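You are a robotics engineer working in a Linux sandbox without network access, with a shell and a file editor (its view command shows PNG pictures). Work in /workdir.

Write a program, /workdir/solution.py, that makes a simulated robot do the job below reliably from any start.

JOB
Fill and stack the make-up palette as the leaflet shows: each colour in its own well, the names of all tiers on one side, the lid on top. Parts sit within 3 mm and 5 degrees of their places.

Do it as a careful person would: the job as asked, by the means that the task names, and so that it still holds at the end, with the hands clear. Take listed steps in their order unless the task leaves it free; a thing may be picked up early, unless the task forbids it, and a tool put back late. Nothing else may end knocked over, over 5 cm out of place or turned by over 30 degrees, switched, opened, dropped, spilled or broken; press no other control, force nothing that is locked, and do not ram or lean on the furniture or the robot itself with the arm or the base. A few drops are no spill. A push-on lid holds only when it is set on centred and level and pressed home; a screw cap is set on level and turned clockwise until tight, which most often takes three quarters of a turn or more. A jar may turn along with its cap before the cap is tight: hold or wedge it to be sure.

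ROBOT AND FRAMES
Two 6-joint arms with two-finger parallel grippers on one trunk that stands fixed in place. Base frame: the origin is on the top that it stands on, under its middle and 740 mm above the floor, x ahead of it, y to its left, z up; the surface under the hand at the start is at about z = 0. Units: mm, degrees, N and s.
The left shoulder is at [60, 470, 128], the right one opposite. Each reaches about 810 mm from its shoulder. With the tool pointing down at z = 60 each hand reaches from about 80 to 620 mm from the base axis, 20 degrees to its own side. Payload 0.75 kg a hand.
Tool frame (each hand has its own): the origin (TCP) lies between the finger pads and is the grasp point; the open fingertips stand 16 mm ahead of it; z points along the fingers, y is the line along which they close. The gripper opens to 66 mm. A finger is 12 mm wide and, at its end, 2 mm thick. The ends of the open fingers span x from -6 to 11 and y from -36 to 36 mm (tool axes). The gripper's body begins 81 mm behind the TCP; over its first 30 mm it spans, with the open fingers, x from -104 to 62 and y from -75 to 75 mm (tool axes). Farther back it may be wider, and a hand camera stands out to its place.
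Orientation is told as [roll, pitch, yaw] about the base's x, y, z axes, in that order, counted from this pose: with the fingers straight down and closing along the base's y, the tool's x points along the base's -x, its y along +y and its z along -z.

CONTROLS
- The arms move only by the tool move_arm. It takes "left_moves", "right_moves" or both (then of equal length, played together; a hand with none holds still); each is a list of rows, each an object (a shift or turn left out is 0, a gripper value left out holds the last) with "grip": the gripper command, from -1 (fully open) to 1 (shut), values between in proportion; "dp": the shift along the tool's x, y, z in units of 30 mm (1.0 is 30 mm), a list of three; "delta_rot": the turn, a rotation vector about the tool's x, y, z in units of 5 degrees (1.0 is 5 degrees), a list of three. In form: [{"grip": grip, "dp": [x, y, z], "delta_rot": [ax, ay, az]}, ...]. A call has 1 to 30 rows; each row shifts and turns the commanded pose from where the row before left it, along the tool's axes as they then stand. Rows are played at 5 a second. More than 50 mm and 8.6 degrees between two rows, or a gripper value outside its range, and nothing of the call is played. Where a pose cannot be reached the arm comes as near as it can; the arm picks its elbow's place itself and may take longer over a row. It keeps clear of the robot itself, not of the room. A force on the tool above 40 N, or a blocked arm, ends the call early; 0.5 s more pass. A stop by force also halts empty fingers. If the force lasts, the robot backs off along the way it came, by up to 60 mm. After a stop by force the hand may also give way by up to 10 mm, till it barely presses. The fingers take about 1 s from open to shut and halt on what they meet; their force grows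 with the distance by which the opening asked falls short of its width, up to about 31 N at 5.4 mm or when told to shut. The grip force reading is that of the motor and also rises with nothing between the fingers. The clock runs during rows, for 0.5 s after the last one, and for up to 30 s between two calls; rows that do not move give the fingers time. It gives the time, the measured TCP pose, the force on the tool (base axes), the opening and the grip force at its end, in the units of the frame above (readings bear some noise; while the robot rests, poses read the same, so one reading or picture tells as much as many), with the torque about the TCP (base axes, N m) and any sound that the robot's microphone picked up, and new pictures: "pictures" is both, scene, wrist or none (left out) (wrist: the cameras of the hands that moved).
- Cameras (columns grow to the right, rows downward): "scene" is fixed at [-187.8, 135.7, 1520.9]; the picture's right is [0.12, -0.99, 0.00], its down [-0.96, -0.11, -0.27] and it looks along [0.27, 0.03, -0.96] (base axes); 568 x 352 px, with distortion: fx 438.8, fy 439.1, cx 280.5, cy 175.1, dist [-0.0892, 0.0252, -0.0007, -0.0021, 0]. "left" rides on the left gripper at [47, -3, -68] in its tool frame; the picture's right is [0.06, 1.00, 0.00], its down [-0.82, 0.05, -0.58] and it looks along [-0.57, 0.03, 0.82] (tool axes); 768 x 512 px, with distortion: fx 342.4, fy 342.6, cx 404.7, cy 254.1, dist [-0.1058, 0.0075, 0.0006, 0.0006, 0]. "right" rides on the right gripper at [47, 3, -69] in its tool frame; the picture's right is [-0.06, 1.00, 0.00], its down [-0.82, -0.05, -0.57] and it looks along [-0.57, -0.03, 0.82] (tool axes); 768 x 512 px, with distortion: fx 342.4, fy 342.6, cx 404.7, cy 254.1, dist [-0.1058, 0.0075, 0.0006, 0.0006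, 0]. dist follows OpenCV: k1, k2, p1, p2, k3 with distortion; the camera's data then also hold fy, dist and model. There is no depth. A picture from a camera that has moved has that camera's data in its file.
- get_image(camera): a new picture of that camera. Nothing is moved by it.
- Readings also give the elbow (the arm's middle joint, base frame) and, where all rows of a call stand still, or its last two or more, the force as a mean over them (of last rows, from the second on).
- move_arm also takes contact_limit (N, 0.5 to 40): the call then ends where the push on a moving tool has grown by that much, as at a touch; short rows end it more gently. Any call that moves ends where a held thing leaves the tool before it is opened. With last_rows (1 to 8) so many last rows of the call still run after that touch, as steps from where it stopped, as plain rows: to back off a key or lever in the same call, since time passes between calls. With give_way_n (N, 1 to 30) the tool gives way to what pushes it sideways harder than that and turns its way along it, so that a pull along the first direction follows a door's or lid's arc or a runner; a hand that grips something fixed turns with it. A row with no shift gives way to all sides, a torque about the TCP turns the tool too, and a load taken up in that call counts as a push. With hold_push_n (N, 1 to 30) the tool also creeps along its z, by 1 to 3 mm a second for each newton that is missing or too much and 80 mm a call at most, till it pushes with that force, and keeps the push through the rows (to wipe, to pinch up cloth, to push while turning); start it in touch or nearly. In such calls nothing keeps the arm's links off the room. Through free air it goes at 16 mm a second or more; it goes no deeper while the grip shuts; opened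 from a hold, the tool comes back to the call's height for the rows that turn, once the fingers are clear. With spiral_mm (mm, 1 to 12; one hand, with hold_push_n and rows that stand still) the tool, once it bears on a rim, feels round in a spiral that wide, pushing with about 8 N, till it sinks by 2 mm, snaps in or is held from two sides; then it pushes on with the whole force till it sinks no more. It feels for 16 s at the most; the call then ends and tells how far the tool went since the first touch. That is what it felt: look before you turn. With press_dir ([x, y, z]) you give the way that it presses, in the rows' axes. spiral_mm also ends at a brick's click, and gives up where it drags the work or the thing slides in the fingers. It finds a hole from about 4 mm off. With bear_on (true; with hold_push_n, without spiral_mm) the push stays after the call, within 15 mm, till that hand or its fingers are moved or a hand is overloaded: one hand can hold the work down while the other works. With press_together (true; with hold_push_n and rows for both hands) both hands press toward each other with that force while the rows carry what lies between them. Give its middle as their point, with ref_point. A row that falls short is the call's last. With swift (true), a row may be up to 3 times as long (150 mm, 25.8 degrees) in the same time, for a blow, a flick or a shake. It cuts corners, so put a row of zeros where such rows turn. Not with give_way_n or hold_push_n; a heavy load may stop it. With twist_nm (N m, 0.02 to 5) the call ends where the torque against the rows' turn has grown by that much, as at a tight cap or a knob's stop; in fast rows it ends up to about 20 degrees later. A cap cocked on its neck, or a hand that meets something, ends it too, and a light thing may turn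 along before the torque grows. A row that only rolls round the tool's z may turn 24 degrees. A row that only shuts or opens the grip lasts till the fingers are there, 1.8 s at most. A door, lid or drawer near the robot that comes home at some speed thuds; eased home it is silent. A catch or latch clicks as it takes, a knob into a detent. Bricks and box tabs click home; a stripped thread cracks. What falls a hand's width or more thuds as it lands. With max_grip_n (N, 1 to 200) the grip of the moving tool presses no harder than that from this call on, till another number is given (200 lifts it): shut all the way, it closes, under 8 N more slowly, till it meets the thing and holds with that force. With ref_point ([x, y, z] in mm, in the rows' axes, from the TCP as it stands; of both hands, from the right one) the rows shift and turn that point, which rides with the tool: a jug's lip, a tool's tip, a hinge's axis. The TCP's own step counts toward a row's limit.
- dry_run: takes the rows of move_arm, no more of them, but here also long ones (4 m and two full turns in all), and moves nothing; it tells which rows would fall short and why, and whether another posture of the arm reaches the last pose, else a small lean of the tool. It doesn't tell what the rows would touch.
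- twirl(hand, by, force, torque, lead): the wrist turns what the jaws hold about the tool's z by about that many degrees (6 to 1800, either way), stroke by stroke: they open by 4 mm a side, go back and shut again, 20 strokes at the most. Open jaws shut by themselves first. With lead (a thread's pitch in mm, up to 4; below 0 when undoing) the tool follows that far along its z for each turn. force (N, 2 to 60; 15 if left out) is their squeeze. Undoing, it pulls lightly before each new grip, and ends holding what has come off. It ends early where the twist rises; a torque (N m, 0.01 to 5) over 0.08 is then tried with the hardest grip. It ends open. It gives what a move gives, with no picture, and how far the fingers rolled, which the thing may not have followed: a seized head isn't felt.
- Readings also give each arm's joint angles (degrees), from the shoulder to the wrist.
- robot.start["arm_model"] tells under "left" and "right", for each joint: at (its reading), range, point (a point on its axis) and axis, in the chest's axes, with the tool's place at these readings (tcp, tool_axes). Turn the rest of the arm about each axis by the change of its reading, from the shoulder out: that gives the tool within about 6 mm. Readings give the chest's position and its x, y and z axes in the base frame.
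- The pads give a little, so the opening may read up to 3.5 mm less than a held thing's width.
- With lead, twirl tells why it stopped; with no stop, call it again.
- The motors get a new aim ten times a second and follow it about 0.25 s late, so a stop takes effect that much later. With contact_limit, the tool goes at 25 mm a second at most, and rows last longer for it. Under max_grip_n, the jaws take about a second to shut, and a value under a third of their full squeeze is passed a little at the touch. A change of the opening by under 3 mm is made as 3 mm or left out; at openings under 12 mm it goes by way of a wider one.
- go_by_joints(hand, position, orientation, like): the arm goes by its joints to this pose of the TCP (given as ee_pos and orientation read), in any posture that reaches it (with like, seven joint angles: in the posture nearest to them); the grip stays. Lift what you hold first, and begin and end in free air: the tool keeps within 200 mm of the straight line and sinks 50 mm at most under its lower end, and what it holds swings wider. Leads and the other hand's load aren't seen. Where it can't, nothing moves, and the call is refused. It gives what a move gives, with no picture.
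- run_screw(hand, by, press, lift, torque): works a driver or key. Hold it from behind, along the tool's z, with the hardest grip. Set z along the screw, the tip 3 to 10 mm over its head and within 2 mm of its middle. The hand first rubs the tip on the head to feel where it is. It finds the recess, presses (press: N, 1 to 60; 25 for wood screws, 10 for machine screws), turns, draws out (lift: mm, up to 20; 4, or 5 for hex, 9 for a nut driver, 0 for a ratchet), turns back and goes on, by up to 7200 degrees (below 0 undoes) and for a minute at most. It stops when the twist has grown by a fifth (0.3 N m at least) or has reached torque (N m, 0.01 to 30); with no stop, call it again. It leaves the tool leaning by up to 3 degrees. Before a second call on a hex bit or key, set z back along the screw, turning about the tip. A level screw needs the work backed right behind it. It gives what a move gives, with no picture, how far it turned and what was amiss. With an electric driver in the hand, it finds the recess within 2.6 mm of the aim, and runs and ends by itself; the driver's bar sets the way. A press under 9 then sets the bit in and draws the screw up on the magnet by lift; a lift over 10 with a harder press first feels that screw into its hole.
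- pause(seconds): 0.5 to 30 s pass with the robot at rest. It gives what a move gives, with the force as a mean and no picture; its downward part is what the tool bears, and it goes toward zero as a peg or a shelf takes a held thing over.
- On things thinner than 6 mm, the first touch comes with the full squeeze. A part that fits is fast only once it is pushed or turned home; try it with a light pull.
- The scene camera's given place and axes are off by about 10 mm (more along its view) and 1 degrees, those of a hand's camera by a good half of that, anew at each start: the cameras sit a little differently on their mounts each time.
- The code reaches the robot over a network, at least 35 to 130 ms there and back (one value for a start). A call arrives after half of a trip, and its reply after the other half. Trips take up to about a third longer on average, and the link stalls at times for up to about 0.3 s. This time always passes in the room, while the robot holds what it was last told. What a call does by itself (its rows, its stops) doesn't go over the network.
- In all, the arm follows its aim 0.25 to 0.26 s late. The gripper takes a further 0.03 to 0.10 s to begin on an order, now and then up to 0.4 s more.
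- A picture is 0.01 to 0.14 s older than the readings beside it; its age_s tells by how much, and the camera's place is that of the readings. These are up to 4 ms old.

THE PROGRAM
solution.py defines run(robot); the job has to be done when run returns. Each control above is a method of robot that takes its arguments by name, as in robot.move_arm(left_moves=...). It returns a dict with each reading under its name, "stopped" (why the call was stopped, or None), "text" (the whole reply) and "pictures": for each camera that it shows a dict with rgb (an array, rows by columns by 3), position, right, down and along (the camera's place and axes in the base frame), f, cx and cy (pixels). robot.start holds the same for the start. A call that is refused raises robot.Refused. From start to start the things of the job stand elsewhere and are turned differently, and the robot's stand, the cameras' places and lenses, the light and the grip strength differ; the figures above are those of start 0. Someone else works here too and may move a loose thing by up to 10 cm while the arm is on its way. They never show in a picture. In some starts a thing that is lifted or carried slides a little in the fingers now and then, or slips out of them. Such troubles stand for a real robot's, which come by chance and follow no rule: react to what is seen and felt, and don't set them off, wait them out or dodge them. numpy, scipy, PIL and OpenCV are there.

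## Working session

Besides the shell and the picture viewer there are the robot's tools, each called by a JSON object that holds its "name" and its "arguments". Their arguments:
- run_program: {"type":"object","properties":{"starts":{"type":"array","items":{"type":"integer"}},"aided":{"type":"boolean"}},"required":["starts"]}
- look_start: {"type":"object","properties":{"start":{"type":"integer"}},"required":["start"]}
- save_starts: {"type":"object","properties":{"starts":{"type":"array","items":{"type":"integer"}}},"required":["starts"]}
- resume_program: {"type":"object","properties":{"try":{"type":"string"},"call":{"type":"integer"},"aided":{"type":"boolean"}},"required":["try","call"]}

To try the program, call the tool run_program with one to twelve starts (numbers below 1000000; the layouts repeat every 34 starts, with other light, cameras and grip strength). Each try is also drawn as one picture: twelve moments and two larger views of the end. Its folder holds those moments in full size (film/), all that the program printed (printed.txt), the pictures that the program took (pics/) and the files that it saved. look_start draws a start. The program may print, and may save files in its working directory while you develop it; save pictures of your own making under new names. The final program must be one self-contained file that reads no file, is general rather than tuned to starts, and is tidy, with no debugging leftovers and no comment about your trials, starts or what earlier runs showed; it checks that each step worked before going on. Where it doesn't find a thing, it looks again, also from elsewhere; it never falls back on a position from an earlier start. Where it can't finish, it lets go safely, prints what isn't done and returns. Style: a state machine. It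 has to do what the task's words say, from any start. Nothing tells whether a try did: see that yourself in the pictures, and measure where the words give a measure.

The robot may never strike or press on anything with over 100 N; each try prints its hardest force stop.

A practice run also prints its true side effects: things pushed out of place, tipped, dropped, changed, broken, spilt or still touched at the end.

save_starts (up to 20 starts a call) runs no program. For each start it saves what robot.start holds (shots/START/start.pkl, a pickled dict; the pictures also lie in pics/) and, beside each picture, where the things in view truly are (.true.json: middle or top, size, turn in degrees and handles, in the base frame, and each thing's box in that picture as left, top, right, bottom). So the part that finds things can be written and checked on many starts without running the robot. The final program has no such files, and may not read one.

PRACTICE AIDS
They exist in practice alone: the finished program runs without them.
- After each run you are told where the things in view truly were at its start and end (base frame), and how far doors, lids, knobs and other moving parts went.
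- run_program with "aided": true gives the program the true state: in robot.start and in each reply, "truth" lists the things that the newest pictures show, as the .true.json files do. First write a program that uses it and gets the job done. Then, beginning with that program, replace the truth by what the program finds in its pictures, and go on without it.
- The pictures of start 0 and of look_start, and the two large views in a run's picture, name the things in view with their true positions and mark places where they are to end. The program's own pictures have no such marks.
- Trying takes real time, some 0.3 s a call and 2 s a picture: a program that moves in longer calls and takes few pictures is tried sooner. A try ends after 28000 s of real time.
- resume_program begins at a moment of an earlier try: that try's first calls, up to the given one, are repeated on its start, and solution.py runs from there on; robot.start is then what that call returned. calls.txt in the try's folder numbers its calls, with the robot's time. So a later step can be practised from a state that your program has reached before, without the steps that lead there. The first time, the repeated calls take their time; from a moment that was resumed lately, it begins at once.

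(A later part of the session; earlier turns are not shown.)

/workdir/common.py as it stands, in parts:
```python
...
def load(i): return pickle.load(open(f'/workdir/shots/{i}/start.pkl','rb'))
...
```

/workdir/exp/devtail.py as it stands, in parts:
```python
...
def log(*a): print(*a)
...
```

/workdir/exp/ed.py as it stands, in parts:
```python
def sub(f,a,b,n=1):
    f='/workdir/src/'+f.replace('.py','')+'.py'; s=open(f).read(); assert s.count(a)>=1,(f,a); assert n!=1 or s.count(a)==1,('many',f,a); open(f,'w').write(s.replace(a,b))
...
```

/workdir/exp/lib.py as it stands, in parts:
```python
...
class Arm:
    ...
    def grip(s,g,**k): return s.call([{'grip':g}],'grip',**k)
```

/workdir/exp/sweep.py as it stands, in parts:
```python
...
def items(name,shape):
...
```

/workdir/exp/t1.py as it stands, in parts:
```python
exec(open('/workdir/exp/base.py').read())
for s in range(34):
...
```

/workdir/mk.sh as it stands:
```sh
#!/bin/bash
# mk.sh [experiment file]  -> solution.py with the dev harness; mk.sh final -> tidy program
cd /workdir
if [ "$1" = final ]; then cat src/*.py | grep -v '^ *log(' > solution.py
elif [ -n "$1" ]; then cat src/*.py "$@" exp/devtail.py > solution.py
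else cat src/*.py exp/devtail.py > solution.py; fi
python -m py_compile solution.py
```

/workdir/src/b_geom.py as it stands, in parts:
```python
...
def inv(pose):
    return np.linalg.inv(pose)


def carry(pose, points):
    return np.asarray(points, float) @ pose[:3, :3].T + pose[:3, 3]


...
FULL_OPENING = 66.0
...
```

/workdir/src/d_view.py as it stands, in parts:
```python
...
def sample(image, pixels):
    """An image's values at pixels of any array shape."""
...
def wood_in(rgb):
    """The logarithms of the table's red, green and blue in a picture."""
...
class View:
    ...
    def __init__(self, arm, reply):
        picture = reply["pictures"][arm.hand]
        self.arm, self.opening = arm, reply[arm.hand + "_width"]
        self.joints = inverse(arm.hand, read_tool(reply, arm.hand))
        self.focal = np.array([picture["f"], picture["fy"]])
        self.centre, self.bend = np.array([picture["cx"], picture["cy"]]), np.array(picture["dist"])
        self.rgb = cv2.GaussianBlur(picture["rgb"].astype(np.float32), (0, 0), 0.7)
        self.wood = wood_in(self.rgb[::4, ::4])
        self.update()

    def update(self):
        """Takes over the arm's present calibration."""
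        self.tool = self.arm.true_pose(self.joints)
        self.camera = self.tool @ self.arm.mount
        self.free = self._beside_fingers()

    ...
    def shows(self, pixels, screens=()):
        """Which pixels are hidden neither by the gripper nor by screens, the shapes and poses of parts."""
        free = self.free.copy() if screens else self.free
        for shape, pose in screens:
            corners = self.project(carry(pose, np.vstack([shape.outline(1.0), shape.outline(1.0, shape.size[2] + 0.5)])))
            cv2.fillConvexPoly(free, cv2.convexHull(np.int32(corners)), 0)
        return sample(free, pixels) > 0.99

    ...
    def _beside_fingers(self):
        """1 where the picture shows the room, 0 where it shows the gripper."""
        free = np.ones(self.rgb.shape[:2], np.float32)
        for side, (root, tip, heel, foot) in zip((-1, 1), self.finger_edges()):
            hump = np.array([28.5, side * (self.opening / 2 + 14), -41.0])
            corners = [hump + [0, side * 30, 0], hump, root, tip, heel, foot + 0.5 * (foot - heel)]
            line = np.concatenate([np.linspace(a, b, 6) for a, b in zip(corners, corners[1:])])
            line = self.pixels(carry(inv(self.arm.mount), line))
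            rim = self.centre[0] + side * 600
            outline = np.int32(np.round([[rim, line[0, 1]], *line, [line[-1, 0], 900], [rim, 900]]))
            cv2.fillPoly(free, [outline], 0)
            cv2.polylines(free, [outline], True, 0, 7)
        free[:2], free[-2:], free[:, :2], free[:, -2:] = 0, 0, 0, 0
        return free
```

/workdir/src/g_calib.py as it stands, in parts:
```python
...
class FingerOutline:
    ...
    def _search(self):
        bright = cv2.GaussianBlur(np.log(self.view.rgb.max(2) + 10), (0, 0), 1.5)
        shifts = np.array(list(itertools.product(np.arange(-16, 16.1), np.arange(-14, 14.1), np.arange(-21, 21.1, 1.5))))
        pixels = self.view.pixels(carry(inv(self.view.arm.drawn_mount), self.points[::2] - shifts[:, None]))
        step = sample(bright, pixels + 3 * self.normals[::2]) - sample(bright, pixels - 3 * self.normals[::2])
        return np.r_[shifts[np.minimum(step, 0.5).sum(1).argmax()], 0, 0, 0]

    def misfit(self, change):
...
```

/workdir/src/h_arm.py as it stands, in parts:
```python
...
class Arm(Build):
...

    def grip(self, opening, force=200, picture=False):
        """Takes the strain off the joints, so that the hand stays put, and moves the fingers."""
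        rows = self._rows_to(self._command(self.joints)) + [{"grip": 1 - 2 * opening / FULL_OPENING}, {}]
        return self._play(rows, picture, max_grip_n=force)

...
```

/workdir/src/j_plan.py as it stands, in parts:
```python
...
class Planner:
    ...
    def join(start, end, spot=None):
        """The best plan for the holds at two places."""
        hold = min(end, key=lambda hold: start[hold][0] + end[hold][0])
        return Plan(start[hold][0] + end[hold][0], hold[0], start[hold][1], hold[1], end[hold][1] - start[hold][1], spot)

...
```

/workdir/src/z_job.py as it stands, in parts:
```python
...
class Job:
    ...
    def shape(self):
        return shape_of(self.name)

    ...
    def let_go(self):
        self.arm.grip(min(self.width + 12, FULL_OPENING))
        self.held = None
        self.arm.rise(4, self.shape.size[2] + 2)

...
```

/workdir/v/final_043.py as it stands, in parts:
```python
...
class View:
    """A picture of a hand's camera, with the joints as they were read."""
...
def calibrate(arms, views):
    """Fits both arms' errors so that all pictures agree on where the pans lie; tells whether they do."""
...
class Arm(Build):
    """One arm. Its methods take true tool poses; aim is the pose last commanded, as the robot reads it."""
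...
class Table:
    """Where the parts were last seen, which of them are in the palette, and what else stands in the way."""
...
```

```bash
cd /workdir && cat > solution.py <<'E'
def run(robot):
    print("\n".join(l for l in robot.start["text"].splitlines() if not l.startswith(("left", "chest")))[:900])
E
```

```text
(no output)
```

{"name": "resume_program", "arguments": {"try": "043_start227", "call": 190}}

```text
start 227: the program ran to its end; ended at 407 s after 0 calls; force stops 1, the hardest at 40 N; side effects: none; picture: runs/046_start227/film.png
truly, at the start (base frame, mm): palette base middle [332.0, 48.0, 11.0], turned 102.0 degrees; pink blush pan middle [224.0, -27.0, 5.0], turned -105.0 degrees; beige blush pan middle [515.0, 317.0, 5.0], turned 14.0 degrees; orange blush pan middle [432.0, 443.0, 5.0], turned -12.0 degrees; pink palette tier middle [138.0, 286.0, 11.0], turned 173.0 degrees; cream eyeshadow pan middle [222.0, 39.0, 6.0], turned -85.0 degrees; yellow eyeshadow pan middle [527.0, 83.0, 6.0], turned -105.0 degrees; orange eyeshadow pan middle [497.0, 393.0, 6.0], turned 97.0 degrees; red eyeshadow pan middle [207.0, 125.0, 6.0], turned 57.0 degrees; brown eyeshadow pan middle [116.0, 69.0, 6.0], turned 167.0 degrees; teal palette tier middle [355.0, 353.0, 11.0], turned -86.0 degrees; silver eyeshadow pan middle [63.0, -94.0, 6.0], turned -33.0 degrees; green eyeshadow pan middle [256.0, 423.0, 6.0], turned 123.0 degrees; blue eyeshadow pan middle [430.0, 325.0, 6.0], turned -101.0 degrees; purple eyeshadow pan middle [435.0, 281.0, 6.0], turned -90.0 degrees; black eyeshadow pan middle [464.0, 232.0, 6.0], turned -132.0 degrees
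truly, at the end (base frame, mm): palette base middle [332.0, 48.0, 11.0], turned 102.0 degrees; pink blush pan middle [345.0, -10.0, 21.0], turned -77.0 degrees; beige blush pan middle [332.0, 48.0, 21.0], turned 102.0 degrees; orange blush pan middle [319.0, 106.0, 21.0], turned -78.0 degrees; pink palette tier middle [332.0, 48.0, 27.0], turned 102.0 degrees; cream eyeshadow pan middle [221.0, 43.0, 6.0], turned -93.0 degrees; yellow eyeshadow pan middle [527.0, 83.0, 6.0], turned -105.0 degrees; orange eyeshadow pan middle [497.0, 393.0, 6.0], turned 97.0 degrees; red eyeshadow pan middle [207.0, 125.0, 6.0], turned 57.0 degrees; brown eyeshadow pan middle [116.0, 69.0, 6.0], turned 167.0 degrees; teal palette tier middle [355.0, 353.0, 11.0], turned -86.0 degrees; silver eyeshadow pan middle [63.0, -94.0, 6.0], turned -33.0 degrees; green eyeshadow pan middle [256.0, 423.0, 6.0], turned 123.0 degrees; blue eyeshadow pan middle [430.0, 325.0, 6.0], turned -101.0 degrees; purple eyeshadow pan middle [435.0, 281.0, 6.0], turned -90.0 degrees; black eyeshadow pan middle [464.0, 232.0, 6.0], turned -132.0 degrees
time_s: 406.9
right_ee_pos: [228.1, 36.4, 27.3]
right_orientation: [-1.5, -1.4, 8.3]
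right_contact_force: [-0.9, -1.8, 0.2]
right_wrist_torque: [0.08, -0.02, 0.03]
right_width: 25.1
right_grasp_force: 0.1
right_joint angles: [72.3, 42.7, 0.0, 63.0, -1.9, 75.0, 64.6]
right_elbow: [134.9, -235.1, 308.0]
right joints allow a turn about the tool's z of: [110.0, -240.0]
stops so far: 1, the hardest at 40 N
stopped in row 2 (right hand): the force on the tool passed its limit at 40 N (the readings are from after the stop); the commanded pose is now the measured one
```

{"name": "resume_program", "arguments": {"try": "043_start227", "call": 189}}

```text
start 227: the program ran to its end; ended at 406 s after 0 calls; force stops 0; side effects: none; picture: runs/047_start227/film.png
truly, at the start (base frame, mm): palette base middle [332.0, 48.0, 11.0], turned 102.0 degrees; pink blush pan middle [224.0, -27.0, 5.0], turned -105.0 degrees; beige blush pan middle [515.0, 317.0, 5.0], turned 14.0 degrees; orange blush pan middle [432.0, 443.0, 5.0], turned -12.0 degrees; pink palette tier middle [138.0, 286.0, 11.0], turned 173.0 degrees; cream eyeshadow pan middle [222.0, 39.0, 6.0], turned -85.0 degrees; yellow eyeshadow pan middle [527.0, 83.0, 6.0], turned -105.0 degrees; orange eyeshadow pan middle [497.0, 393.0, 6.0], turned 97.0 degrees; red eyeshadow pan middle [207.0, 125.0, 6.0], turned 57.0 degrees; brown eyeshadow pan middle [116.0, 69.0, 6.0], turned 167.0 degrees; teal palette tier middle [355.0, 353.0, 11.0], turned -86.0 degrees; silver eyeshadow pan middle [63.0, -94.0, 6.0], turned -33.0 degrees; green eyeshadow pan middle [256.0, 423.0, 6.0], turned 123.0 degrees; blue eyeshadow pan middle [430.0, 325.0, 6.0], turned -101.0 degrees; purple eyeshadow pan middle [435.0, 281.0, 6.0], turned -90.0 degrees; black eyeshadow pan middle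 [464.0, 232.0, 6.0], turned -132.0 degrees
truly, at the end (base frame, mm): palette base middle [332.0, 48.0, 11.0], turned 102.0 degrees; pink blush pan middle [345.0, -10.0, 21.0], turned -77.0 degrees; beige blush pan middle [332.0, 48.0, 21.0], turned 102.0 degrees; orange blush pan middle [319.0, 106.0, 21.0], turned -78.0 degrees; pink palette tier middle [332.0, 48.0, 27.0], turned 102.0 degrees; cream eyeshadow pan middle [221.0, 42.0, 6.0], turned -93.0 degrees; yellow eyeshadow pan middle [527.0, 83.0, 6.0], turned -105.0 degrees; orange eyeshadow pan middle [497.0, 393.0, 6.0], turned 97.0 degrees; red eyeshadow pan middle [207.0, 125.0, 6.0], turned 57.0 degrees; brown eyeshadow pan middle [116.0, 69.0, 6.0], turned 167.0 degrees; teal palette tier middle [355.0, 353.0, 11.0], turned -86.0 degrees; silver eyeshadow pan middle [63.0, -94.0, 6.0], turned -33.0 degrees; green eyeshadow pan middle [256.0, 423.0, 6.0], turned 123.0 degrees; blue eyeshadow pan middle [430.0, 325.0, 6.0], turned -101.0 degrees; purple eyeshadow pan middle [435.0, 281.0, 6.0], turned -90.0 degrees; black eyeshadow pan middle [464.0, 232.0, 6.0], turned -132.0 degrees
time_s: 406.1
right_ee_pos: [228.2, 35.4, 23.5]
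right_orientation: [-1.8, -1.2, 8.2]
right_contact_force: [0.1, 0.2, 0.9]
right_mean force: [1.78, 5.28, -0.27]
right_wrist_torque: [0.11, -0.11, 0.0]
right_width: 26.0
right_grasp_force: 10.1
right_joint angles: [72.3, 43.1, 0.0, 63.1, -1.9, 75.0, 64.6]
right_elbow: [136.0, -232.9, 307.1]
right joints allow a turn about the tool's z of: [110.0, -240.0]
```

```bash
cd /workdir && cp v/final_043.py solution.py; ls runs | tail -3
```

```text
045_start227
046_start227
047_start227
```

```bash
cd /workdir && cat exp/ed.py && python3 - <<'E'
import sys; sys.path.insert(0,'/workdir/exp')
from ed import sub
sub('h_arm','def grip(self, opening, force=200, picture=False):','def grip(self, opening, force, picture=False):')
sub('z_job','self.arm.grip(min(self.width + 12, FULL_OPENING))','self.arm.grip(min(self.width + 12, FULL_OPENING), self.shape.force)')
sub('d_view','''        self.rgb = cv2.GaussianBlur(picture["rgb"].astype(np.float32), (0, 0), 0.7)
        self.wood = wood_in(self.rgb[::4, ::4])
        self.update()
''','''        self.raw = picture["rgb"]
        self.wood = wood_in(self.rgb[::4, ::4])
        self.update()

    @property
    @lru_cache(maxsize=5)
    def rgb(self):
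        """The picture, smoothed; only the last few are kept in this form, to save memory."""
        return cv2.GaussianBlur(self.raw.astype(np.float32), (0, 0), 0.7)
''')
sub('d_view','return sample(free, pixels) > 0.99','return sample(free, pixels) > 252')
sub('d_view','"""1 where the picture shows the room, 0 where it shows the gripper."""\n        free = np.ones(self.rgb.shape[:2], np.float32)','"""255 where the picture shows the room, 0 where it shows the gripper."""\n        free = np.full(self.raw.shape[:2], 255, np.uint8)')
sub('g_calib','''        pixels = self.view.pixels(carry(inv(self.view.arm.drawn_mount), self.points[::2] - shifts[:, None]))
        step = sample(bright, pixels + 3 * self.normals[::2]) - sample(bright, pixels - 3 * self.normals[::2])
        return np.r_[shifts[np.minimum(step, 0.5).sum(1).argmax()], 0, 0, 0]
''','''        scores = []
        for batch in np.array_split(shifts, 20):
            pixels = self.view.pixels(carry(inv(self.view.arm.drawn_mount), self.points[::2] - batch[:, None]))
            step = sample(bright, pixels + 3 * self.normals[::2]) - sample(bright, pixels - 3 * self.normals[::2])
            scores.extend(np.minimum(step, 0.5).sum(1))
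        return np.r_[shifts[np.argmax(scores)], 0, 0, 0]
''')
E
grep -n "\.grip(" src/*.py; sed -n 168,190p src/e_edges.py; ./mk.sh; ls runs/*/log.pk 2>/dev/null | head; ls -d runs/*/pics 2>/dev/null | head
```

```text
def sub(f,a,b,n=1):
    f='/workdir/src/'+f.replace('.py','')+'.py'; s=open(f).read(); assert s.count(a)>=1,(f,a); assert n!=1 or s.count(a)==1,('many',f,a); open(f,'w').write(s.replace(a,b))
def block(f,a,b,new):
    f='/workdir/src/'+f.replace('.py','')+'.py'; s=open(f).read(); i=s.index(a); j=s.index(b,i+1) if b else len(s); open(f,'w').write(s[:i]+new+s[j:])
src/z_job.py:148:        self.arm.grip(min(self.width + 12, FULL_OPENING), self.shape.force)
src/z_job.py:289:            view = arm.grip(0, self.shape.force, picture=True)
src/z_job.py:387:        self.arm.grip(0, self.shape.force)
src/z_job.py:425:            self.arm.grip(0, self.shape.force)
    due = np.where(burnt, trust + 0.2, 1.0)
    share = trust.sum() / due.sum()
    return pose @ nudge(change), min(share, (trust[crosswise].sum() + 8 * share) / (due[crosswise].sum() + 8))


def looks_shifted(before, view, shape, held):
    """Whether the part between the fingers looks shifted against an earlier picture of it."""
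    area = np.zeros(view.free.shape, np.uint8)
    top = view.project(carry(view.tool @ held, shape.outline(0.3, shape.size[2])))
    rows, columns = np.nonzero(cv2.fillConvexPoly(area, cv2.convexHull(np.int32(top)), 1) * view.free)
    old, new = np.sqrt(before.slopes()[rows, columns]), np.sqrt(view.slopes())
    likeness = {down: np.corrcoef(old, new[(rows + down) % len(new), columns])[0, 1] for down in range(-12, 13)}
    return likeness[0] < max(0.45, max(likeness.values()) - 0.1)


def fit_held(view, shape, held, turn):
    """Fits a part between the fingers, where it can only slide along the pads and swing about the closing line.

    Gives its pose in the tool's frame and how well that is borne out. A slide has to show plainly to count."""
    fits = []
    for reach, slack in ((1.5, 0.04), (5.0, 4.0)):
        spread = np.array([slack, 0.2, slack, 0.3, 1.5 * slack, 0.3])
        if shape in PANS:
runs/015_start10/log.pk
runs/015_start11/log.pk
runs/015_start12/log.pk
runs/015_start13/log.pk
runs/015_start3/log.pk
runs/015_start6/log.pk
runs/015_start7/log.pk
runs/015_start8/log.pk
runs/023_start17/log.pk
runs/027_start1/log.pk
runs/002_start1/pics
runs/028_start1/pics
runs/029_start1/pics
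runs/047_start227/pics
```

```bash
cd /workdir && ./mk.sh final && cat > exp/memcmp.py <<'E'
import sys,resource,pickle,time,cv2,numpy as np,importlib.util as U
sp=U.spec_from_file_location('S',sys.argv[1]); S=U.module_from_spec(sp); sys.modules['S']=S; sp.loader.exec_module(S)
def un(r):
    r=dict(r); r['pictures']={c:dict(p,rgb=cv2.imdecode(p['rgb'],1)) for c,p in r['pictures'].items()}; return r
f=open(f'/workdir/runs/{sys.argv[2]}/log.pk','rb')
class R: start=un(pickle.load(f)[2])
arms={h:S.Arm(R,h) for h in S.SIDE}; views=[]
while len(views)<32:
    try: r=pickle.load(f)[2]
    except EOFError: break
    views+=[S.View(arms[h],un(r)) for h in (r.get('pictures') or ()) if h in arms]
t=time.time(); ok=S.calibrate(list(arms.values()),views); T=S.Table(views)
print(len(views),ok,len(T.poses),'peak MB',resource.getrusage(0).ru_maxrss//1024,'s',round(time.time()-t))
pickle.dump(T.poses,open(sys.argv[3],'wb'))
E
for s in 10 3; do (python3 exp/memcmp.py v/final_043.py 015_start$s /tmp/a.pk &  python3 exp/memcmp.py solution.py 015_start$s /tmp/b.pk; wait); python3 -c "
import pickle,numpy as np
a,b=[pickle.load(open(f'/tmp/{k}.pk','rb')) for k in 'ab']; print(set(a)==set(b),max(np.abs(a[n]-b[n]).max() for n in a))"; done
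```

```text
32 True 20 peak MB 391 s 37
32 True 20 peak MB 270 s 38
True 0.0
32 True 20 peak MB 393 s 41
32 True 20 peak MB 293 s 42
True 0.0
```

```bash
cd /workdir && sed -i 's/^t=time.time(); ok=S.calibrate(list(arms.values()),views); T=S.Table(views)/def rss(m): print(m,int(open("\/proc\/self\/statm").read().split()[1])*4\/\/1024,resource.getrusage(0).ru_maxrss\/\/1024)\nrss("views"); t=time.time(); ok=S.calibrate(list(arms.values()),views); rss("cal"); F=S.Table.find; S.Table.find=lambda s,v,n:(F(s,v,n),rss(n))[0]; N=S.Table.note_pans; S.Table.note_pans=lambda s,v:(rss("map"),N(s,v),rss("pans")); T=S.Table(views)/' exp/memcmp.py && python3 exp/memcmp.py solution.py 015_start3 /tmp/b.pk; sed -n '/def has_colour/,$p' src/i_table.py
```

```text
views 176 176
cal 187 187
map 222 222
pans 222 222
base 267 267
pink tier 230 291
teal tier 230 305
white tier 275 305
first applicator 277 305
second applicator 277 305
lid 277 305
32 True 20 peak MB 305 s 32
    def has_colour(self, views, name, pose):
        """Whether the pictures show a part's own colour at this pose, as far as they show the place."""
        shape, colour = PALETTE[name]
        points = shape.outline(-4.0 if shape is APPLICATOR else -7.0, shape.size[2])
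        points = carry(pose, points[np.abs(points[:, 0]) < shape.face[0] / 2])
        verdicts = []
        for view in views:
            rgb = view.colours(points)
            if len(rgb) > 5 and shape in PANS:
                verdicts.append(name in Pan(view, shape, pose, gaps_of(view, np.median(rgb, 0))).names(1.8))
            elif len(rgb) > 5:
                rivals = [np.median(view.gap(rgb, PALETTE[other][1])) for other in alike(name)]
                verdicts.append(np.median(view.gap(rgb, colour)) < min(1.8, min(rivals) + 0.25))
        return any(verdicts) or not verdicts

    def ends_there(self, view, name, pose, screens):
        """Whether a slab ends as the pose has it: no slice of its top shows the table, none beyond it the slab's colour."""
        shape, colour = PALETTE[name]
        contents = [(part, pose @ place) for part, place in self._contents(name)]
        everything = [(shape_of(other), place) for other, place in {**self.poses, name: pose}.items()]
        for slices, heights, hidden, beyond in ((np.arange(-93, 94, 6), shape.size[2], contents, False),
                                                ((-107, 107), (0, shape.size[2]), everything, True)):
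            points = np.stack(np.meshgrid(slices, np.linspace(-20, 20, 14), heights, indexing="ij"), -1)
            pixels = view.project(carry(pose, points))
            rgb, shown = sample(view.rgb, pixels), view.shows(pixels, [*screens, *hidden])
            own, wood = view.gap(rgb, colour) < 1.3, view.is_wood(rgb)
            washed_out = (rgb[..., 0] > CLIPPED) & (rgb[..., 2] <= CLIPPED)
            amiss = own & ~wood & ~washed_out if beyond else wood & ~own
            if np.any((shown & amiss).sum((1, 2)) > 0.6 * shown.sum((1, 2)) + 2.5):
                return False
        return True

    def borne_out(self, views, name, pose, share, screens=()):
        """Whether a fitted pose stands the tests of edges, colour and length."""
        return (share > 0.5 and (name in self.seated or self.has_colour(views, name, pose))
                and (shape_of(name) not in SLABS or all(self.ends_there(view, name, pose, screens) for view in views)))

    def pan_in_hand(self, view, name, pose):
        """Which pan this is, judged in the hand's own shadow, where there is no glare."""
        shape, shaded = shape_of(name), copy(view)
        shaded.wood = view.wood - 0.4
        gaps = gaps_of(shaded, np.median(view.colours(carry(pose, shape.outline(-7.0, shape.size[2]))), 0))
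        loose = [other for other in PALETTE if shape_of(other) is shape and other not in self.seated]
        return min(loose, key=lambda other: gaps[other] - 0.15 * (other == name))

    def sight(self, views, name, screens=()):
        """Measures a part anew; tells whether the pictures show it near where it was."""
        pose = self.poses[name]
        if name in self.seated:
            pose, share = self.fit(views, name, upright(pose, SHOULDER * self.slabs.index(name)), 5.0, screens=screens)
        elif pose[2, 3] < RAISED:
            pose, share = self.fit(views, name, upright(pose, 0.0), 5.0, screens=screens)
        else:
            pose, share = self.fit(views, name, pose, 5.0, 4.0, (1.0 if shape_of(name) is APPLICATOR else 10.0, 10.0), screens)
        if shape_of(name) in PANS and share < 0.65:
            pose, share = self._leaning(views, name) or (pose, share)
        there = self.borne_out(views, name, pose, share, screens)
        log('  sight', name, pose[:3, 3], round(yaw_of(pose), 1), 'moved', (inv(self.poses[name]) @ pose)[:3, 3], 'tilt', round(tilt_of(pose), 1), 'q', round(share, 2), there)
        if there:
            self.note(name, pose)
        return there

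    def _leaning(self, views, name):
        """The fit of a pan that leans on something, if the pictures show that beyond doubt."""
        flat = upright(self.poses[name])
        for tilt in (0, 0), (0, 25), (0, -25), (25, 0), (-25, 0):
            pose, share = self.fit(views, name, flat @ nudge([0, 0, 6, *tilt, 0]), 5.0, 8.0, 20.0)
            if share > 0.9 and tilt_of(pose) < 45:
                return pose, share
        return None

    def note_pans(self, views, but=None):
        """Notes the loose pans that the pictures show beyond doubt, each where most of them show it."""
        seen = {}
        for view in views:
            for pan in pans_in(view):
                if len(pan.names()) == 1 and pan.among_wood() and self.may_hold(pan.at(0)):
                    seen.setdefault(pan.names()[0], []).insert(0, pan.at(0))
        for name, poses in seen.items():
            pose = min(poses, key=lambda pose: sum(min(apart(pose, other), 8) for other in poses))
            if name not in self.seated and name != but and apart(pose, self.poses.get(name, pose)) < 130:
                self.note(name, pose)

    def find(self, views, name):
        """Looks for a part anywhere in the pictures; tells whether it is there."""
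        for pose in self._pans(views, name) if shape_of(name) in PANS else self._long_parts(views, name):
            if self.may_hold(pose):
                self.note(name, pose)
                log('  found', name, pose[:3, 3], round(yaw_of(pose), 1))
                return True
        return False

    def _pans(self, views, name):
        covered = self.seated[:self.seated.index(self.slabs[-1])]
        others = [other for other in self.poses if other != name and other not in covered]
        for view in views[::-1]:
            for pan in pans_in(view, self.height):
                if name in pan.names():
                    rests = [pan.at(z) for z in {0.0, *map(self.top_of, others)}]
                    rests = [pose for pose in rests if self.ground(pose[:3, 3], others) == pose[2, 3]]
                    pose = min(rests, key=lambda pose: apart(pose, pan.pose), default=pan.pose)
                    rivals = [other for other in others if pan.gaps[other] < pan.gaps[name] + 0.35]
                    sight_line = np.linspace(pose[:3, 3], pan.pose[:3, 3], 5) * [1, 1, 0]
                    if all(self.from_part(sight_line, other).min() > -2 for other in rivals):
                        yield pose

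    def _long_parts(self, views, name):
        shape, stack = shape_of(name), SHOULDER * (len(self.slabs) - 1)
        taken = [self.poses[other] for other in alike(name) if other in self.poses]
        for z in [stack] if name in self.seated else [0.0, stack + SHOULDER + 3, 6.0]:
            doubt = (6.0, 5.0) if z > 0 and name not in self.seated else ()
            for score, x, y, yaw in Map(views, z + (6 if shape is APPLICATOR else 19)).places(name, 3):
                pose = level(x, y, z, yaw)
                if score > 0.3 and all(apart(pose, other) > 10 or abs(z - other[2, 3]) > 12 for other in taken):
                    marks = carry(pose, np.outer(np.linspace(-0.4, 0.4, 5), [shape.size[0], 0, 0]))
                    near = sorted(views, key=lambda view: length(view.camera[:3, 3] - pose[:3, 3]) / (len(view.colours(marks)) + 0.1))[:2]
                    fits = [self.fit(near, name, pose @ shift(along), 5.0, *doubt) for along in (0, -9, 9)]
                    pose, share = max(fits, key=lambda fit: fit[1])
                    if self.borne_out(near, name, pose, share):
                        yield pose
```

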